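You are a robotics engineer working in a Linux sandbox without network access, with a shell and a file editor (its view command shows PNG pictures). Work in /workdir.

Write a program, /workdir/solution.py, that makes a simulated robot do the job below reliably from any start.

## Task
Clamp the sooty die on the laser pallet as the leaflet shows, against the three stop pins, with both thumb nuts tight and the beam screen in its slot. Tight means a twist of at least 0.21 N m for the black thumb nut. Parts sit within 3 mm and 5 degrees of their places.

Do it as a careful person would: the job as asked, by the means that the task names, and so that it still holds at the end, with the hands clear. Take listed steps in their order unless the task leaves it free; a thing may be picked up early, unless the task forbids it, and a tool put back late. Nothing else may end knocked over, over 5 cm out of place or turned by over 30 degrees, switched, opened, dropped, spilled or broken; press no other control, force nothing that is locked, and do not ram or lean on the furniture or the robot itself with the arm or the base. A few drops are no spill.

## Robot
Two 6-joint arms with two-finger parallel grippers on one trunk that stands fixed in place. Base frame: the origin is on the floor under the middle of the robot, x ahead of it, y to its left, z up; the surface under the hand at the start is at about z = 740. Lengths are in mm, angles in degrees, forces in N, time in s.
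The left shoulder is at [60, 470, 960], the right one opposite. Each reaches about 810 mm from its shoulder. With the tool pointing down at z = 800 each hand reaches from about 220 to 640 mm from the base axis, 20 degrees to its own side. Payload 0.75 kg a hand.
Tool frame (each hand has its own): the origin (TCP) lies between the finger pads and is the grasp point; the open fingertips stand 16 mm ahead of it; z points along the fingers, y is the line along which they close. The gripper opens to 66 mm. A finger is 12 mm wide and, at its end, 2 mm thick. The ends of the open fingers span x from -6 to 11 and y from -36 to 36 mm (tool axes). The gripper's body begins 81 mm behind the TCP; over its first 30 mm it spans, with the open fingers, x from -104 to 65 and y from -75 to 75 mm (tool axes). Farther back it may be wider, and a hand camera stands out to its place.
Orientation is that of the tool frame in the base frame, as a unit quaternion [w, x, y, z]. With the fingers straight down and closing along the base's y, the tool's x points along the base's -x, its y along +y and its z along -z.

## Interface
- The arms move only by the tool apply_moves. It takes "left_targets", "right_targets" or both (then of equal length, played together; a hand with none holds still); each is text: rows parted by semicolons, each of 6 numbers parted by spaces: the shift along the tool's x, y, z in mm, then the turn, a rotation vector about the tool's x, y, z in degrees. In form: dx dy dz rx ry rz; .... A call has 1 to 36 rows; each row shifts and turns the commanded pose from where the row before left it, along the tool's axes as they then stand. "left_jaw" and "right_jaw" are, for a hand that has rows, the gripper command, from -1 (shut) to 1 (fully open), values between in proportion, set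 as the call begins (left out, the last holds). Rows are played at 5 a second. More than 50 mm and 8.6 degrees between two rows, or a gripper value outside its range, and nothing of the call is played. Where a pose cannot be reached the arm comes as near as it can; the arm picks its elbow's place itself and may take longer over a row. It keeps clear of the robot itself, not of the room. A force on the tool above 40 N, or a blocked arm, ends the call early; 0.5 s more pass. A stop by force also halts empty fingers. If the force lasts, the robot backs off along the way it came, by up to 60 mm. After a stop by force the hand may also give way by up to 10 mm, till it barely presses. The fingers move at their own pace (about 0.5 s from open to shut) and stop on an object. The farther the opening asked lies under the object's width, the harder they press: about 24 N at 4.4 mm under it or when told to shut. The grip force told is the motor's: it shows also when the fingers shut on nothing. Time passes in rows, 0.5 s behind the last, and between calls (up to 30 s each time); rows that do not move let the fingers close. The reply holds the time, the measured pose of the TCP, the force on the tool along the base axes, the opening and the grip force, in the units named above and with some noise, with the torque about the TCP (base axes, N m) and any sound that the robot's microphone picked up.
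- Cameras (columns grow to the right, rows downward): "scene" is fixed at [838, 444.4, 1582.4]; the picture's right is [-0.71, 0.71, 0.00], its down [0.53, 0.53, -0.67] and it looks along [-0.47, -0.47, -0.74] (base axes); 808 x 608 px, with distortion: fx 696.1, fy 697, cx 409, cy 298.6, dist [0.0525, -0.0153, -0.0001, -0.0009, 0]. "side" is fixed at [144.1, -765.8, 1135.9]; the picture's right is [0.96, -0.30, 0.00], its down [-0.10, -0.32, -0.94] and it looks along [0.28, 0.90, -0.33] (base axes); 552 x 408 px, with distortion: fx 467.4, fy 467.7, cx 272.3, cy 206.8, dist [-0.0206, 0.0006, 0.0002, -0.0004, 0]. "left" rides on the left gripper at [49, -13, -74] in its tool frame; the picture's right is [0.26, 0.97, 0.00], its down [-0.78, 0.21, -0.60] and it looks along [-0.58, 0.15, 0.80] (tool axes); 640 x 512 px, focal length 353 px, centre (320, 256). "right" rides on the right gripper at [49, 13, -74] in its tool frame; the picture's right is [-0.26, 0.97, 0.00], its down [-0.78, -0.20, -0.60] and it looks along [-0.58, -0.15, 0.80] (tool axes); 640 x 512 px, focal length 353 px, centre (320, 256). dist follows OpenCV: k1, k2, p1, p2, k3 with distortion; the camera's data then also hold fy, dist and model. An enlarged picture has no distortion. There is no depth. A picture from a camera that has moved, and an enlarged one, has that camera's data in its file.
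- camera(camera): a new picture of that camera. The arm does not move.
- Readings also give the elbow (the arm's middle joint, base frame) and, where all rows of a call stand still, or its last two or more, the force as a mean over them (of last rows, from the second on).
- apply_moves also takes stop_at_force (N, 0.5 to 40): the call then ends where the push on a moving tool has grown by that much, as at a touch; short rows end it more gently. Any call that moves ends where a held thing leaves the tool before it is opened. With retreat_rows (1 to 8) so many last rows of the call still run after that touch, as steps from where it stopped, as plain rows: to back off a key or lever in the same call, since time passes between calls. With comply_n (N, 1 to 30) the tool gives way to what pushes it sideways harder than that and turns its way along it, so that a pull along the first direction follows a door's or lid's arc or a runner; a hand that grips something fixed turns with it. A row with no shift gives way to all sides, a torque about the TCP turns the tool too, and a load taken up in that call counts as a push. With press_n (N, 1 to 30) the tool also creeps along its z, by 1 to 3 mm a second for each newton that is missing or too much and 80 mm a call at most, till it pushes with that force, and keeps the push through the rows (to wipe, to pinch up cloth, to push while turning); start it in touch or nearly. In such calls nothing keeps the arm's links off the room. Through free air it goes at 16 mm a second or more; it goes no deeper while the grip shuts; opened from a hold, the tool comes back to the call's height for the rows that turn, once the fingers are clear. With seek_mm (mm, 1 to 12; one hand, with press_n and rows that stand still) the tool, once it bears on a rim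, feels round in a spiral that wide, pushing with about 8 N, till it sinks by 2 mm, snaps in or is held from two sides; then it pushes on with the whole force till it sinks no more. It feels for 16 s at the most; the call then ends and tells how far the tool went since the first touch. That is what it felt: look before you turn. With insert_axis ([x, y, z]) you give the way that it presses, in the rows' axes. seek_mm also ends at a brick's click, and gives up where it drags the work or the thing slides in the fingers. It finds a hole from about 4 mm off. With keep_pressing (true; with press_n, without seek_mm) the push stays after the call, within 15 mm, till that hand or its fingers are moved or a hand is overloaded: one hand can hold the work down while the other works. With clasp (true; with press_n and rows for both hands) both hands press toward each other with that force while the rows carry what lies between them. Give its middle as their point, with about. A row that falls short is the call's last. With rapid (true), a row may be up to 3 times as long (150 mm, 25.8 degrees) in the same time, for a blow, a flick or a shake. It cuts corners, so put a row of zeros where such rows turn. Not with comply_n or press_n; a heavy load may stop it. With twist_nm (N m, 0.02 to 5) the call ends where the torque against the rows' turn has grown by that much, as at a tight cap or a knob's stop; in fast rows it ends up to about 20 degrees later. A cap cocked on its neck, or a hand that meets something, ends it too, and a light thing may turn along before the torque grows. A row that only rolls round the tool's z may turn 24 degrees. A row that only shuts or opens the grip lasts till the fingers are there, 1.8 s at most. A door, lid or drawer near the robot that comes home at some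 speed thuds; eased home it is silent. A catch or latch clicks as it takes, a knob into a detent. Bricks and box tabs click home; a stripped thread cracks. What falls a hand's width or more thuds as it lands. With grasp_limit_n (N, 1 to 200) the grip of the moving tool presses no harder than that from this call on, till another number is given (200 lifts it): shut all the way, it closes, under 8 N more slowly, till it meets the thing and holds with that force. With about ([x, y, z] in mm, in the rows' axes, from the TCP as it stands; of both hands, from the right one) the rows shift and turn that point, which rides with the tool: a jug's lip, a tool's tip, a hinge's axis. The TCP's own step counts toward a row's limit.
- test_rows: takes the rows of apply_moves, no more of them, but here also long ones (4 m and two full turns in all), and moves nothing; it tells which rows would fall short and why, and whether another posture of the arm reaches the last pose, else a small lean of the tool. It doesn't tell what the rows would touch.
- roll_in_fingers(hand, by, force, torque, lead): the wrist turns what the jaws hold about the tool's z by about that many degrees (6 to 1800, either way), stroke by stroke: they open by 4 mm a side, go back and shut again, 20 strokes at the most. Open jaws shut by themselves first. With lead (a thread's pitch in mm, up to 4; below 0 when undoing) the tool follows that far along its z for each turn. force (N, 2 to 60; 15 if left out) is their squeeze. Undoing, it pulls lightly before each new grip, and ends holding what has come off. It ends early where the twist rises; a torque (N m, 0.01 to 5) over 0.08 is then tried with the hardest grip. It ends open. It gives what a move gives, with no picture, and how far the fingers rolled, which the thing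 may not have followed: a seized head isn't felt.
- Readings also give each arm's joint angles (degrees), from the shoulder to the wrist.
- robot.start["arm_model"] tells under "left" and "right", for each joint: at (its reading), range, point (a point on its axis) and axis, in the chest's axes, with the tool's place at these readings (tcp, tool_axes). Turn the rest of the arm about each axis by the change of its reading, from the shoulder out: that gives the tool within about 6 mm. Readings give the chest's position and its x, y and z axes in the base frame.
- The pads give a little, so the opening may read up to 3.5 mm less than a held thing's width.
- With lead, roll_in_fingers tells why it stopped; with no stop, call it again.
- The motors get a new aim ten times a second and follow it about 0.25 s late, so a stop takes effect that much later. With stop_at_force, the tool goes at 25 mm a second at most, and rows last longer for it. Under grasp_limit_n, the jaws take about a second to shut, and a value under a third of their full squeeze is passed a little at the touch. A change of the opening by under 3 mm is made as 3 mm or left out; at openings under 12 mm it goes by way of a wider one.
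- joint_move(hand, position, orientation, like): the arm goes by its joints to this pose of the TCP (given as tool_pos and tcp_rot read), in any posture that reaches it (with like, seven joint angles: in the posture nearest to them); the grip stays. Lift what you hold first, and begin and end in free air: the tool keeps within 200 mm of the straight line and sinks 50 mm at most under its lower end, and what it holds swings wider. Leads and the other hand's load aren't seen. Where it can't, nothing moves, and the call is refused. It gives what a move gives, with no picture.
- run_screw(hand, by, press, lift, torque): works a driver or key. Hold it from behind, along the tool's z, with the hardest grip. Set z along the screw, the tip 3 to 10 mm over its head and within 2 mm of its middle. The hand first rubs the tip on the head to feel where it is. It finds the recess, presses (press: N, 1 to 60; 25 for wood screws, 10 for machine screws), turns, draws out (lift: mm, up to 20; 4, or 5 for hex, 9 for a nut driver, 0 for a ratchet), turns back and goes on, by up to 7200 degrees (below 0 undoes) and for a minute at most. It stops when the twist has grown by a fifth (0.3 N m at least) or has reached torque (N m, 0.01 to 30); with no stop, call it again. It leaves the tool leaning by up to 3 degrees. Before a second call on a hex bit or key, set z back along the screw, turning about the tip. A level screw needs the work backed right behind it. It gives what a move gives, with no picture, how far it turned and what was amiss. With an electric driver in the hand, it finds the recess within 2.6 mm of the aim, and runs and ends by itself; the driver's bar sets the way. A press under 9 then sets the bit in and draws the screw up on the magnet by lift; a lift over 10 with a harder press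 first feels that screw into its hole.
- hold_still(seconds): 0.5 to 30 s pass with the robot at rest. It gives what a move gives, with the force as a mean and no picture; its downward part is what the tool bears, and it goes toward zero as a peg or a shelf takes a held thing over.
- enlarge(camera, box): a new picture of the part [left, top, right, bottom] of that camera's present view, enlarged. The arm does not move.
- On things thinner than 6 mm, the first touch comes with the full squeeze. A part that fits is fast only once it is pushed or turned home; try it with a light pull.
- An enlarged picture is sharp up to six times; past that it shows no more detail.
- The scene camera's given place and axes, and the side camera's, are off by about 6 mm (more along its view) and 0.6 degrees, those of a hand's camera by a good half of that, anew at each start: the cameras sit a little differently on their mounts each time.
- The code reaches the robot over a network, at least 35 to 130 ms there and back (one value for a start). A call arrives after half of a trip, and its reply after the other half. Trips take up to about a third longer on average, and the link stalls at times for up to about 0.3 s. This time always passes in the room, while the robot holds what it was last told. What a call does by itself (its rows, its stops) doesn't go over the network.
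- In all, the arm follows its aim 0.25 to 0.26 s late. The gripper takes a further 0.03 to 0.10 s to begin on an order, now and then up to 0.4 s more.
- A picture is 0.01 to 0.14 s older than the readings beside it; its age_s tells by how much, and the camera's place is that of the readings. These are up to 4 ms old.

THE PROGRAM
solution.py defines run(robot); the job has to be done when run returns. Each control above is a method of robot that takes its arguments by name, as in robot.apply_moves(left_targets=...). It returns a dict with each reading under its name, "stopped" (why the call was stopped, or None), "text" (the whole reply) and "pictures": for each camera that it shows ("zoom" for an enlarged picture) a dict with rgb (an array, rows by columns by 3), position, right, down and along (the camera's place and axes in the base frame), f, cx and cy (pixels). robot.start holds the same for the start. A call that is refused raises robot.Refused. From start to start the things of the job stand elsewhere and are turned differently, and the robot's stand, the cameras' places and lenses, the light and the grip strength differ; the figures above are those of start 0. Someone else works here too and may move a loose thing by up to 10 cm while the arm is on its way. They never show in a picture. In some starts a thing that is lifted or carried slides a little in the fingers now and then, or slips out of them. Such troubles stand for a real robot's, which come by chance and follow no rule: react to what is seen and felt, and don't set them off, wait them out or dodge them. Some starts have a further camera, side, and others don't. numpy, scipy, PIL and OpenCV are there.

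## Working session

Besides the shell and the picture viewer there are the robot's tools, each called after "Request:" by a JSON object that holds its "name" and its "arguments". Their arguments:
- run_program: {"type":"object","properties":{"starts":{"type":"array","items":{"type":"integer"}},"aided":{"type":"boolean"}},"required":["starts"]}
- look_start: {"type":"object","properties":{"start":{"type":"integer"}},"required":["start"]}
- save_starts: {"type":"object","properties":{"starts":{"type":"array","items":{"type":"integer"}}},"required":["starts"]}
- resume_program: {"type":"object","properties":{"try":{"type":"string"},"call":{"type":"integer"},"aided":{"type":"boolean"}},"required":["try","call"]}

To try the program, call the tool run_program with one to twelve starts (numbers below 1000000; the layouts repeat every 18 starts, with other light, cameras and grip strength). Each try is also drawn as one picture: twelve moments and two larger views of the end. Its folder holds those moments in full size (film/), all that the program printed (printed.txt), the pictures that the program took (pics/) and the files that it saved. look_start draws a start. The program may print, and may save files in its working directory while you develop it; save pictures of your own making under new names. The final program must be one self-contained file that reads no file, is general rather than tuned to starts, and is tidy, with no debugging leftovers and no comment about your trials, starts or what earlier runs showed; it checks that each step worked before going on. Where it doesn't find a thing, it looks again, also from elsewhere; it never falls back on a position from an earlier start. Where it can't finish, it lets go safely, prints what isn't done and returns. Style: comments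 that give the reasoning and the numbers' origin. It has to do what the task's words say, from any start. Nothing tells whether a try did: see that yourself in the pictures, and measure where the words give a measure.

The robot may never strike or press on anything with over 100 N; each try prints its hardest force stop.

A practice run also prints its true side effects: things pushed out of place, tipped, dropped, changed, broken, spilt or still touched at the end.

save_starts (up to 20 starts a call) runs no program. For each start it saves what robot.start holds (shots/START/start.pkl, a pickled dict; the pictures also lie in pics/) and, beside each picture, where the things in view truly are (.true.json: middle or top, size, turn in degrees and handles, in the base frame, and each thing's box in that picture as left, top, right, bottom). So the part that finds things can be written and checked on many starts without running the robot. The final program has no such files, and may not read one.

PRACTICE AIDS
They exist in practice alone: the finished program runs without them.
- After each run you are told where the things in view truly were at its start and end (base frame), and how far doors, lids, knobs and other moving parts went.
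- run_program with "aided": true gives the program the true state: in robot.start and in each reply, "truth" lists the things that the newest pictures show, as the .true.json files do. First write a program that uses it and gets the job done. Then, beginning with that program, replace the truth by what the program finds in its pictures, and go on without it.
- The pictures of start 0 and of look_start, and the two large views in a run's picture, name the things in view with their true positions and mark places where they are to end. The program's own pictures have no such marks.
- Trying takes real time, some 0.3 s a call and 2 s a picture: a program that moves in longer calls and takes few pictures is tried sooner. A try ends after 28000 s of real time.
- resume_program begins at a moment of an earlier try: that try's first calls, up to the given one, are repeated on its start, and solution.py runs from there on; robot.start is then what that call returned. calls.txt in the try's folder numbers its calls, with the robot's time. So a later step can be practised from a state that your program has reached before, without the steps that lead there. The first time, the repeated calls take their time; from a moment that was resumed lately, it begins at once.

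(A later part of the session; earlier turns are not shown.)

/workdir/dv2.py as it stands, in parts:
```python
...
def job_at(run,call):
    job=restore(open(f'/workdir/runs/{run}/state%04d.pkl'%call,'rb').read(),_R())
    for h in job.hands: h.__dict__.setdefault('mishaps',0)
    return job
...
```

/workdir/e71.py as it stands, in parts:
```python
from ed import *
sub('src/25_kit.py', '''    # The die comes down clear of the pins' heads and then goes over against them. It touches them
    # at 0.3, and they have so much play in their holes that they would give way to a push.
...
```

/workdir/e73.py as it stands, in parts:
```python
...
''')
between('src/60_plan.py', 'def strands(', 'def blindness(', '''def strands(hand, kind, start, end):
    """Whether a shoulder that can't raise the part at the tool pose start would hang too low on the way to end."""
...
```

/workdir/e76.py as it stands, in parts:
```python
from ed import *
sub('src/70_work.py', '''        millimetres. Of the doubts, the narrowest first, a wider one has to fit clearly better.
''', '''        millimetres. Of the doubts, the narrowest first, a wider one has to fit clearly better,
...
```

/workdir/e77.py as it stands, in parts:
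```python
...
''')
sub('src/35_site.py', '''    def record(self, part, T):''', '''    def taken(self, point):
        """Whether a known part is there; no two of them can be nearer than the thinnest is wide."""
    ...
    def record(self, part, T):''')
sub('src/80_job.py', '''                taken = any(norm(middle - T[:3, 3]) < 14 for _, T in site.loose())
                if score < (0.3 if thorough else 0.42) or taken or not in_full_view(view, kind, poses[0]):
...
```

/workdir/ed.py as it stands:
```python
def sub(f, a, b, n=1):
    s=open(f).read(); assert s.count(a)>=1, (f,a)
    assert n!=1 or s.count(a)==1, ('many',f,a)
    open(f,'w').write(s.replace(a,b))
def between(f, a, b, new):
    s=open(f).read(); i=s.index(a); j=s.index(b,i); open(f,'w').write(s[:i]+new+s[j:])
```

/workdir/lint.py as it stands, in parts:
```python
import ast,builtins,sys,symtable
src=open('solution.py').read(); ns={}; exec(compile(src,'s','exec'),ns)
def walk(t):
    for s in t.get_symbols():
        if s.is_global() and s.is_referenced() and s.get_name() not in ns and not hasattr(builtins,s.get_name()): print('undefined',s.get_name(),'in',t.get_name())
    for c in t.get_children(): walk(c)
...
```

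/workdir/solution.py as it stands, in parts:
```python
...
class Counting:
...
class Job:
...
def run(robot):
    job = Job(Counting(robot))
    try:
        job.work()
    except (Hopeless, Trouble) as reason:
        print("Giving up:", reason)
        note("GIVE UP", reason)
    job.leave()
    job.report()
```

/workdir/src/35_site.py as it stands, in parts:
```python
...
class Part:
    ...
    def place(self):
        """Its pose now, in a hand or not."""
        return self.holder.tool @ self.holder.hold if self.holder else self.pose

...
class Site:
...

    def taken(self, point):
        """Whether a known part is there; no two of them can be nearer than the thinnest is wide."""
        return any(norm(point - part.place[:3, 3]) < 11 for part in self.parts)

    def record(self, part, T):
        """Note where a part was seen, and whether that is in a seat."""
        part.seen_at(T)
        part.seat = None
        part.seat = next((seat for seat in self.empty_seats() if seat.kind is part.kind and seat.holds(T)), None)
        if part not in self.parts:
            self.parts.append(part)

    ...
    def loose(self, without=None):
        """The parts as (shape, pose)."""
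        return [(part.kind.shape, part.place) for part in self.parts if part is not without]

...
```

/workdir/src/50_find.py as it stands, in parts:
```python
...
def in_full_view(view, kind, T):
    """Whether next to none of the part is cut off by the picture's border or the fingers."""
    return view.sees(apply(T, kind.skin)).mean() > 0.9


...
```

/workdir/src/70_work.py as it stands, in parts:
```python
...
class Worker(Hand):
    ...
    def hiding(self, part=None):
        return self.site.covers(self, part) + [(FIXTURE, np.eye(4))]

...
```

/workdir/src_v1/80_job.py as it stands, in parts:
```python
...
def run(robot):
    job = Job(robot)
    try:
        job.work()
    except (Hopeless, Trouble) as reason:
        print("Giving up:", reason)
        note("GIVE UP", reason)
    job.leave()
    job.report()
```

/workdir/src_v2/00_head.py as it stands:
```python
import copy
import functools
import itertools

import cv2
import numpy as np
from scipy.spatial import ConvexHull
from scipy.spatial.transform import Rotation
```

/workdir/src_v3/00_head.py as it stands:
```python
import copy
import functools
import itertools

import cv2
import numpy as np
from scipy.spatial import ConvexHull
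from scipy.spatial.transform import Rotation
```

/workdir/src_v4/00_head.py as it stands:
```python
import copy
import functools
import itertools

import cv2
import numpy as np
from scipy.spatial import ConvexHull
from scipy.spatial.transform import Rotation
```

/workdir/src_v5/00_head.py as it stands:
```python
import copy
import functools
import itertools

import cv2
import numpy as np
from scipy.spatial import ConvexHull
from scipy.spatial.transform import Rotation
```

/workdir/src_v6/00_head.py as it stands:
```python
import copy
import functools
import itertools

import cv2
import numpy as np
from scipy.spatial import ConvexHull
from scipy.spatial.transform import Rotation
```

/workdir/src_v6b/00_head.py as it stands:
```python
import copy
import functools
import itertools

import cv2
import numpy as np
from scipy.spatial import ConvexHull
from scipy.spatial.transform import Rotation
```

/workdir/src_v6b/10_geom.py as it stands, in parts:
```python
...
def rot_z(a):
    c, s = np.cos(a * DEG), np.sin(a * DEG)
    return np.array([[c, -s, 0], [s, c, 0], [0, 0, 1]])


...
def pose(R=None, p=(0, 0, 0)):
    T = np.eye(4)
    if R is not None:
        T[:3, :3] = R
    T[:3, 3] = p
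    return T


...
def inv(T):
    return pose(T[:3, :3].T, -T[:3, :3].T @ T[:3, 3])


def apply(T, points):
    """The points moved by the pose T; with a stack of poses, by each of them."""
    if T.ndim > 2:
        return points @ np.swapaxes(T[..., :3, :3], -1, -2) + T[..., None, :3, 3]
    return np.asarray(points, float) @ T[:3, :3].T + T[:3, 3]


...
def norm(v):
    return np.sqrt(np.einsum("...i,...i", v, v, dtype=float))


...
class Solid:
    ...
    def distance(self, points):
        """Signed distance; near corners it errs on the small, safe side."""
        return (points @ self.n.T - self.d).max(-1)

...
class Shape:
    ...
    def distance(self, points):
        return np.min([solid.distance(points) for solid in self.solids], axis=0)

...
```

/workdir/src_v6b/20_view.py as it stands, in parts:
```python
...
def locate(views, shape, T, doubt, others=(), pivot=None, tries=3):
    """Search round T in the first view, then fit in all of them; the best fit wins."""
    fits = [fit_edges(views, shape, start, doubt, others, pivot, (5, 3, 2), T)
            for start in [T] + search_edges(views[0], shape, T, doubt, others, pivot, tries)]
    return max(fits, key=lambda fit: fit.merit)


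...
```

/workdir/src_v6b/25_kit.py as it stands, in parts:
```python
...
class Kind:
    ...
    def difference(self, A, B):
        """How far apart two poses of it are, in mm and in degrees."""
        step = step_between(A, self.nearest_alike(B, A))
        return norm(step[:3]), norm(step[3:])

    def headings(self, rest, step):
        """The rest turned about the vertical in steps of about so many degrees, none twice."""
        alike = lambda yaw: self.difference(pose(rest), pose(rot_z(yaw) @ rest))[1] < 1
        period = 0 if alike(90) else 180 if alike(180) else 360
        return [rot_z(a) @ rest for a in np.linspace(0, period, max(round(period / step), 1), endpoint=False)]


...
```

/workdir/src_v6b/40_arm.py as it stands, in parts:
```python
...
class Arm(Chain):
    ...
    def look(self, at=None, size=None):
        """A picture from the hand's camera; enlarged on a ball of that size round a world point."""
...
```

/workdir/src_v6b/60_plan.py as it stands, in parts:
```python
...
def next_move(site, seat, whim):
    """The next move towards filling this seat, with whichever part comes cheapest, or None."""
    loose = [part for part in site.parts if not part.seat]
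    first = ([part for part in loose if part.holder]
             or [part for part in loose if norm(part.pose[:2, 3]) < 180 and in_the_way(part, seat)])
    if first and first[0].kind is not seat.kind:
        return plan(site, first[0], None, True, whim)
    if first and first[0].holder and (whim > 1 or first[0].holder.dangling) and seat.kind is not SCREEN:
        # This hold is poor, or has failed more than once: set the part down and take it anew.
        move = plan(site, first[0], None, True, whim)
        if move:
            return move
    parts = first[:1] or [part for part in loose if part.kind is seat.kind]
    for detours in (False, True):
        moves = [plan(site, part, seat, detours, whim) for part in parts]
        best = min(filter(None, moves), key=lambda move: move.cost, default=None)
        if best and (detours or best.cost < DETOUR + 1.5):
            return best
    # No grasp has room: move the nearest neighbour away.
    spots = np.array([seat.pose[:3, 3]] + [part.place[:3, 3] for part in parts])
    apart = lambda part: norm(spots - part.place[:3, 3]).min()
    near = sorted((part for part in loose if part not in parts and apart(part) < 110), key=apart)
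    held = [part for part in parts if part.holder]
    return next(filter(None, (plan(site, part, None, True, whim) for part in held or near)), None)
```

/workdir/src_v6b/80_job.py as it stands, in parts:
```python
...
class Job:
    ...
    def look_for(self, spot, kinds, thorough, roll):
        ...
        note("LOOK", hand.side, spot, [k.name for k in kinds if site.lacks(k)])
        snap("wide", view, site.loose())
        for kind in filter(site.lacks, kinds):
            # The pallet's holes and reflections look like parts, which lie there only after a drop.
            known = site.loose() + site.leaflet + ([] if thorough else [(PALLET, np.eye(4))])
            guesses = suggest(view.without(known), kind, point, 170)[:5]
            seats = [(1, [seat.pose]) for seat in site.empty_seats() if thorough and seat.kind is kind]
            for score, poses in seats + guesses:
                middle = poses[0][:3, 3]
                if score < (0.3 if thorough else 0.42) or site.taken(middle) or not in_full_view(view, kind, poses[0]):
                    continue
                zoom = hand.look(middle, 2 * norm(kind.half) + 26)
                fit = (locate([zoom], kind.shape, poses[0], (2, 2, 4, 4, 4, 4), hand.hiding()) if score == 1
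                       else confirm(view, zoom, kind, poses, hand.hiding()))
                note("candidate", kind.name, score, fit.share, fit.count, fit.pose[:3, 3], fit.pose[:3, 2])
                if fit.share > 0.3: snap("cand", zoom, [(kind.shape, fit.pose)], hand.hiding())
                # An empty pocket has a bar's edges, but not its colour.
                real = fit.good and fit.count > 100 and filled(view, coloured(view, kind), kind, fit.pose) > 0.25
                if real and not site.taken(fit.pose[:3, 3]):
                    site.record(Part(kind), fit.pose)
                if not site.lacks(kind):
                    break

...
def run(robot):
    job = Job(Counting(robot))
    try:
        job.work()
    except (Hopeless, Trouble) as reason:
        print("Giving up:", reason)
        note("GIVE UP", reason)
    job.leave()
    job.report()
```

```bash
cd /workdir; grep -n -E "candidate|LOOK|MOVE.*bar" runs/021_start65/notes.txt | head -32 | cut -c1-170; ls runs/021_start65/s0* | head -20
```

```text
16:  169   21 LOOK left (-130, 50) ['thumb nut']
19:  176   22 LOOK left (-90, 190) ['stop pin', 'rest bar', 'heel post', 'thumb nut']
21:  185   24 candidate rest bar 0.80 0.88 160 [-101.72  269.98   -9.31] [0.02 0.01 1.  ]
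23:  191   25 candidate rest bar 0.44 0.71 94 [-117.37  268.8    -7.23] [ 1.   -0.    0.02]
25:  214   29 candidate heel post 0.63 0.90 424 [-108.59  241.07    6.25] [0. 0. 1.]
27:  217   29 candidate heel post 0.62 0.92 428 [-52.61 327.13  -5.69] [0. 0. 1.]
29:  225   30 candidate thumb nut 0.52 0.78 345 [-175.64   97.94  -17.13] [-1.    0.09 -0.  ]
32:  233   31 LOOK left (-50, 330) ['stop pin', 'rest bar', 'thumb nut']
34:  240   32 candidate stop pin 0.62 0.94 329 [ 11.12 251.86  -1.05] [0. 0. 1.]
36:  247   33 candidate stop pin 0.52 0.97 266 [ 89.65 290.94 -13.41] [-0.  0.  1.]
38:  262   35 candidate stop pin 0.49 0.95 264 [ 88.93 291.   -12.82] [-0.  0.  1.]
40:  265   35 candidate stop pin 0.47 0.00 0 [107.81 287.27 -24.12] [ 0.96 -0.29 -0.  ]
42:  277   36 LOOK left (60, 330) ['stop pin', 'rest bar', 'thumb nut']
45:  290   38 LOOK left (60, 200) ['stop pin', 'rest bar', 'thumb nut']
47:  294   39 candidate stop pin 0.59 0.88 351 [100.07 187.16 -24.31] [ 1.   -0.01  0.  ]
50:  302   40 LOOK left (-140, 330) ['rest bar', 'thumb nut']
52:  307   40 candidate rest bar 0.60 0.73 190 [-109.52  357.34  -22.57] [ 0.02 -0.    1.  ]
55:  314   41 LOOK left (-160, -20) ['thumb nut']
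57:  336   45 candidate thumb nut 0.46 0.84 380 [-173.53  -45.85  -17.64] [-1.    0.05  0.  ]
60:  351   46 LOOK right (-100, -130) ['strap clamp', 'beam screen', 'die']
62:  361   47 candidate strap clamp 0.73 0.90 392 [-113.38  -94.57   -7.  ] [0.01 0.   1.  ]
65:  386   51 LOOK right (-10, -250) ['strap clamp', 'beam screen', 'die']
67:  390   52 candidate beam screen 0.86 0.96 402 [  48.57 -228.56   14.44] [ 0. -0.  1.]
69:  406   54 candidate die 0.70 1.00 410 [ -39.18 -304.55  -10.39] [-0.01 -0.   -1.  ]
72:  412   55 LOOK right (-100, -250) ['strap clamp']
74:  420   56 candidate strap clamp 0.75 0.90 393 [-113.26 -228.18   -6.67] [0.01 0.   1.  ]
220:  733   81 MOVE left rest bar 3.24 the rest bar at (0, 24) on the pallet [-109.52  357.34  -21.62] [ 16.8   21.28 125.91  -1.72  30.43 -10.91] [  47.58   55.98   51.0
259:  808   85 MOVE left rest bar 3.77 the rest bar at (0, -24) on the pallet [-101.72  269.98   -9.62] [  24.09   33.02  102.24    7.18   61.2  -163.47] [ 55.72  56.18  
660: 1558  168 LOOK left [-123.83  279.79    0.  ] ['thumb nut']
662: 1561  169 candidate thumb nut 0.83 0.82 471 [-115.92  290.25  -11.51] [0. 0. 1.]
1222: 2812  203 LOOK right [  48.53 -226.21    0.  ] ['beam screen']
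1224: 2814  203 candidate beam screen 0.87 0.99 357 [  48.32 -245.9    13.84] [0.01 0.   1.  ]
runs/021_start65/s001_wide.jpg
runs/021_start65/s002_wide.jpg
runs/021_start65/s003_cand.jpg
runs/021_start65/s004_cand.jpg
runs/021_start65/s005_cand.jpg
runs/021_start65/s006_cand.jpg
runs/021_start65/s007_cand.jpg
runs/021_start65/s008_wide.jpg
runs/021_start65/s009_cand.jpg
runs/021_start65/s010_cand.jpg
runs/021_start65/s011_cand.jpg
runs/021_start65/s012_wide.jpg
runs/021_start65/s013_wide.jpg
runs/021_start65/s014_cand.jpg
runs/021_start65/s015_wide.jpg
runs/021_start65/s016_cand.jpg
runs/021_start65/s017_wide.jpg
runs/021_start65/s018_cand.jpg
runs/021_start65/s019_wide.jpg
runs/021_start65/s020_cand.jpg
```

```bash
cd /workdir; python - <<'EOF'
from ed import *
between('src/35_site.py','    def taken(','    def record(','''    def taken(self, kind, T):
        """Whether a part at T would have its core in a known one: then it is that one, seen amiss."""
        core = apply(T, kind.skin * 0.4)
        return any(shape.distance(apply(inv(place), core)).min() < 2 for shape, place in self.loose())

''')
sub('src/80_job.py','''                middle = poses[0][:3, 3]
                if score < (0.3 if thorough else 0.42) or site.taken(middle) or not in_full_view(view, kind, poses[0]):
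                    continue
                zoom = hand.look(middle, 2 * norm(kind.half) + 26)
                fit = (locate([zoom], kind.shape, poses[0], (2, 2, 4, 4, 4, 4), hand.hiding()) if score == 1
''','''                T = poses[0]
                if score < (0.3 if thorough else 0.42) or site.taken(kind, T) or not in_full_view(view, kind, T):
                    continue
                zoom = hand.look(T[:3, 3], 2 * norm(kind.half) + 26)
                fit = (locate([zoom], kind.shape, T, (2, 2, 4, 4, 4, 4), hand.hiding()) if score == 1
''')
sub('src/80_job.py','not site.taken(fit.pose[:3, 3])','not site.taken(kind, fit.pose)')
sub('src/25_kit.py','''        alike = lambda yaw: self.difference(pose(rest), pose(rot_z(yaw) @ rest))[1] < 1
        period = 0 if alike(90) else 180 if alike(180) else 360
''','''        quarter, half = (self.difference(pose(rest), pose(rot_z(yaw) @ rest))[1] < 1 for yaw in (90, 180))
        period = 0 if quarter else 180 if half else 360
''')
sub('src/60_plan.py','''    apart = lambda part: norm(spots - part.place[:3, 3]).min()
    near = sorted((part for part in loose if part not in parts and apart(part) < 110), key=apart)
''','''    apart = {part: norm(spots - part.place[:3, 3]).min() for part in loose if part not in parts}
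    near = sorted((part for part in apart if apart[part] < 110), key=apart.get)
''')
sub('src/80_job.py','except (Hopeless, Trouble) as reason','except (Hopeless, Trouble, robot.Refused) as reason')
EOF
grep -n "taken" src/*.py
cat > t74.py <<'EOF'
exec(open('dv.py').read())
# every real part at the first checkpoint after the search, and all seats, must not count as taken by the others
for run in sorted(glob.glob('runs/02[01]_start*')):
    run=os.path.basename(run); cs=[int(f[-8:-4]) for f in sorted(glob.glob(f'runs/{run}/state*'))]
    worst=[]
    for c in (cs[1],cs[len(cs)//2],cs[-1]):
        site=job_at(run,c).site; parts=list(site.parts); m=[]
        for p in parts:
            site.parts=[q for q in parts if q is not p]
            core=apply(p.place,p.kind.skin*.4); m.append((min(s.distance(apply(inv(T),core)).min() for s,T in site.loose()),p.kind.name))
        worst.append('%.1f %s'%min(m))
    print(run,worst)
EOF
python t74.py
```

```text
src/35_site.py:16:# Till the leaflet is found, it is taken to stand anywhere from 25 mm behind the board on.
src/35_site.py:132:    def taken(self, kind, T):
src/45_hand.py:125:        """Learn where the camera, the pallet and the joints truly are. Gives the pictures taken."""
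src/80_job.py:61:                if score < (0.3 if thorough else 0.42) or site.taken(kind, T) or not in_full_view(view, kind, T):
src/80_job.py:70:                if real and not site.taken(kind, fit.pose):
src/80_job.py:121:                # What was taken for a part may be something else, or lie otherwise: search anew, from elsewhere.
020_start42 ['16.1 beam screen', '4.2 stop pin', '4.2 stop pin']
020_start47 ['-5.9 stop pin', '4.8 stop pin', '4.8 stop pin']
020_start49 ['32.0 rest bar', '4.9 stop pin', '4.9 thumb nut']
020_start50 ['24.5 rest bar', '4.3 stop pin', '4.3 stop pin']
020_start51 ['34.9 strap clamp', '3.7 stop pin', '3.7 stop pin']
020_start52 ['30.9 rest bar', '4.5 stop pin', '4.5 stop pin']
020_start53 ['13.6 beam screen', '3.9 stop pin', '3.9 stop pin']
020_start55 ['22.4 heel post', '3.8 stop pin', '3.8 stop pin']Traceback (most recent call last):
  File "/workdir/t74.py", line 6, in <module>
    for c in (cs[1],cs[len(cs)//2],cs[-1]):
              ~~^^^
IndexError: list index out of range
```

```bash
cd /workdir; sed -i "s/^    worst=\[\]/    worst=[]\n    if len(cs)<3: continue/" t74.py; python t74.py | tail -16; grep -E "candidate stop|TROUBLE" runs/020_start47/notes.txt | head
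```

```text
020_start55 ['22.4 heel post', '3.8 stop pin', '3.8 stop pin']
020_start57 ['27.6 stop pin', '4.8 stop pin', '4.6 thumb nut']
020_start59 ['33.1 heel post', '5.2 die', '5.2 strap clamp']
020_start64 ['-5.8 stop pin', '3.9 stop pin', '3.9 stop pin']
021_start54 ['29.6 stop pin', '5.4 die', '4.4 strap clamp']
021_start56 ['23.0 strap clamp', '4.5 stop pin', '4.4 strap clamp']
021_start58 ['29.3 rest bar', '4.4 stop pin', '4.4 stop pin']
021_start60 ['16.4 beam screen', '4.7 stop pin', '4.7 stop pin']
021_start61 ['25.9 heel post', '4.4 stop pin', '4.4 stop pin']
021_start62 ['18.6 stop pin', '3.8 stop pin', '3.8 stop pin']
021_start63 ['23.0 rest bar', '4.4 stop pin', '4.4 stop pin']
021_start65 ['17.3 rest bar', '3.8 stop pin', '3.8 stop pin']
021_start66 ['38.9 stop pin', '4.2 stop pin', '4.0 strap clamp']
021_start71 ['12.9 beam screen', '4.9 stop pin', '4.5 strap clamp']
021_start74 ['23.2 strap clamp', '4.5 stop pin', '4.4 strap clamp']
021_start82 ['28.7 strap clamp', '4.6 stop pin', '4.6 stop pin']
  177   28 candidate stop pin 0.63 0.94 329 [ 11.09 251.86  -1.18] [0. 0. 1.]
  182   29 candidate stop pin 0.55 0.94 261 [ 89.5  290.75 -13.43] [-0.  0.  1.]
  191   31 candidate stop pin 0.52 0.91 225 [ 88.88 291.   -12.84] [-0.  0.  1.]
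  440   73 candidate stop pin 0.52 0.96 264 [ 89.45 290.95 -13.27] [-0.  0.  1.]
  444   74 candidate stop pin 0.49 0.94 251 [ 88.9  291.04 -12.87] [-0.  0.  1.]
  470   84 TROUBLE the stop pin is not where it was
  508   89 candidate stop pin 0.46 0.94 308 [100.1  187.3  -24.33] [ 1. -0.  0.]
```

```bash
cd /workdir; python - <<'EOF'
s=open('src/00_head.py').read()
doc='''"""Clamp the die on the laser pallet, as the leaflet shows.

The order is: three stop pins, two rest bars, the die against the pins, two heel posts, two
straps, two thumb nuts, which are then tightened, and last the beam screen.

The arms' readings are off by millimetres and degrees, and the fits leave about half a
millimetre. So everything is measured with the hand cameras, by fitting the edges of known
shapes: the pallet, which ties each arm's model to the world, a part before it is gripped, that
part in the fingers, and that part in its place. A step that went wrong is looked at and redone.
"""

'''
if not s.startswith('"""'): open('src/00_head.py','w').write(doc+s)
EOF
cat > fin.py <<'EOF'
import glob,re,ast
parts=[]
for f in sorted(glob.glob('src/*.py')):
    if 'note' in f: continue
    L=[l for l in open(f).read().rstrip('\n').split('\n')
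       if not re.match(r'\s*(note|snap|checkpoint)\(|\s*if fit.share > 0.3: snap|\s*self.force = ',l)]
    parts.append('\n'.join(L))
s='\n\n\n'.join(parts).replace('Job(Counting(robot))','Job(robot)')+'\n'
ast.parse(s); open('solution.py','w').write(s)
EOF
python fin.py; python lint.py | grep -v "in top"; grep -n -E "note|snap|checkpoint|Counting|\.force|open\(|print\(" solution.py; wc solution.py; python -m pyflakes solution.py 2>&1 | head; python -m pycodestyle --max-line-length=120 solution.py 2>&1 | head
python - <<'EOF'
import ast
t=ast.parse(open('/workdir/solution.py').read())
for f in ast.walk(t):
    if isinstance(f,ast.FunctionDef):
        st={n.id for n in ast.walk(f) if isinstance(n,ast.Name) and isinstance(n.ctx,ast.Store)}|{a.arg for a in f.args.args}
        ld={n.id for n in ast.walk(f) if isinstance(n,ast.Name) and isinstance(n.ctx,ast.Load)}
        if st-ld-{'_','self'}: print(f.name,st-ld-{'_','self'})
st={n.attr for n in ast.walk(t) if isinstance(n,ast.Attribute) and isinstance(n.ctx,ast.Store)}
ld={n.attr for n in ast.walk(t) if isinstance(n,ast.Attribute) and isinstance(n.ctx,ast.Load)}
print(st-ld)
EOF
grep -n -i -E "trial|start [0-9]|\bruns?\b|earlier|tried|layout" solution.py
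```

```text
attrs? ['Refused', 'apply_moves', 'cached_property', 'default_rng', 'discard', 'enlarge', 'equations', 'joint_move', 'normal', 'simplices', 'uniform']
unused ['__str__']
long []
2146:        """Look at a spot of the table, and note the missing parts seen there."""
2193:        print("Trouble:", trouble)
2200:                print("Trouble:", more)
2284:        print("Not done: " + "; ".join(undone) if undone else "Done: all parts seen in place, both nuts tight.")
2292:        print("Giving up:", reason)
  2294  15096 114918 solution.py
python3.13: No module named pyflakes
python3.13: No module named pycodestyle
set()
1072:        """All that this hand can run into; alone, once the other hand is out of the way."""
2021:            for is_free, run in itertools.groupby(range(len(tools)), key=lambda k: free[k]):
2022:                run = tools[list(run)]
2023:                if is_free and len(run) > len(best) + 1:
2024:                    best = run
2088:        """Run the nut down till it takes the wanted twist. Tells if it got there."""
2243:        """Look over the clamped work: later steps may have moved what earlier ones had seated."""
2287:def run(robot):
```

```bash
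cd /workdir; python - <<'EOF'
from ed import *
sub('src/70_work.py','''            for is_free, run in itertools.groupby(range(len(tools)), key=lambda k: free[k]):
                run = tools[list(run)]
                if is_free and len(run) > len(best) + 1:
                    best = run
''','''            for is_free, stretch in itertools.groupby(range(len(tools)), key=lambda k: free[k]):
                stretch = tools[list(stretch)]
                if is_free and len(stretch) > len(best) + 1:
                    best = stretch
''')
EOF
python fin.py; python lint.py | grep -v "in top"; cp -r src src_v7; cp solution.py final_v7.py
```

```text
attrs? ['Refused', 'apply_moves', 'cached_property', 'default_rng', 'discard', 'enlarge', 'equations', 'joint_move', 'normal', 'simplices', 'uniform']
unused ['__str__', 'run']
long []
```

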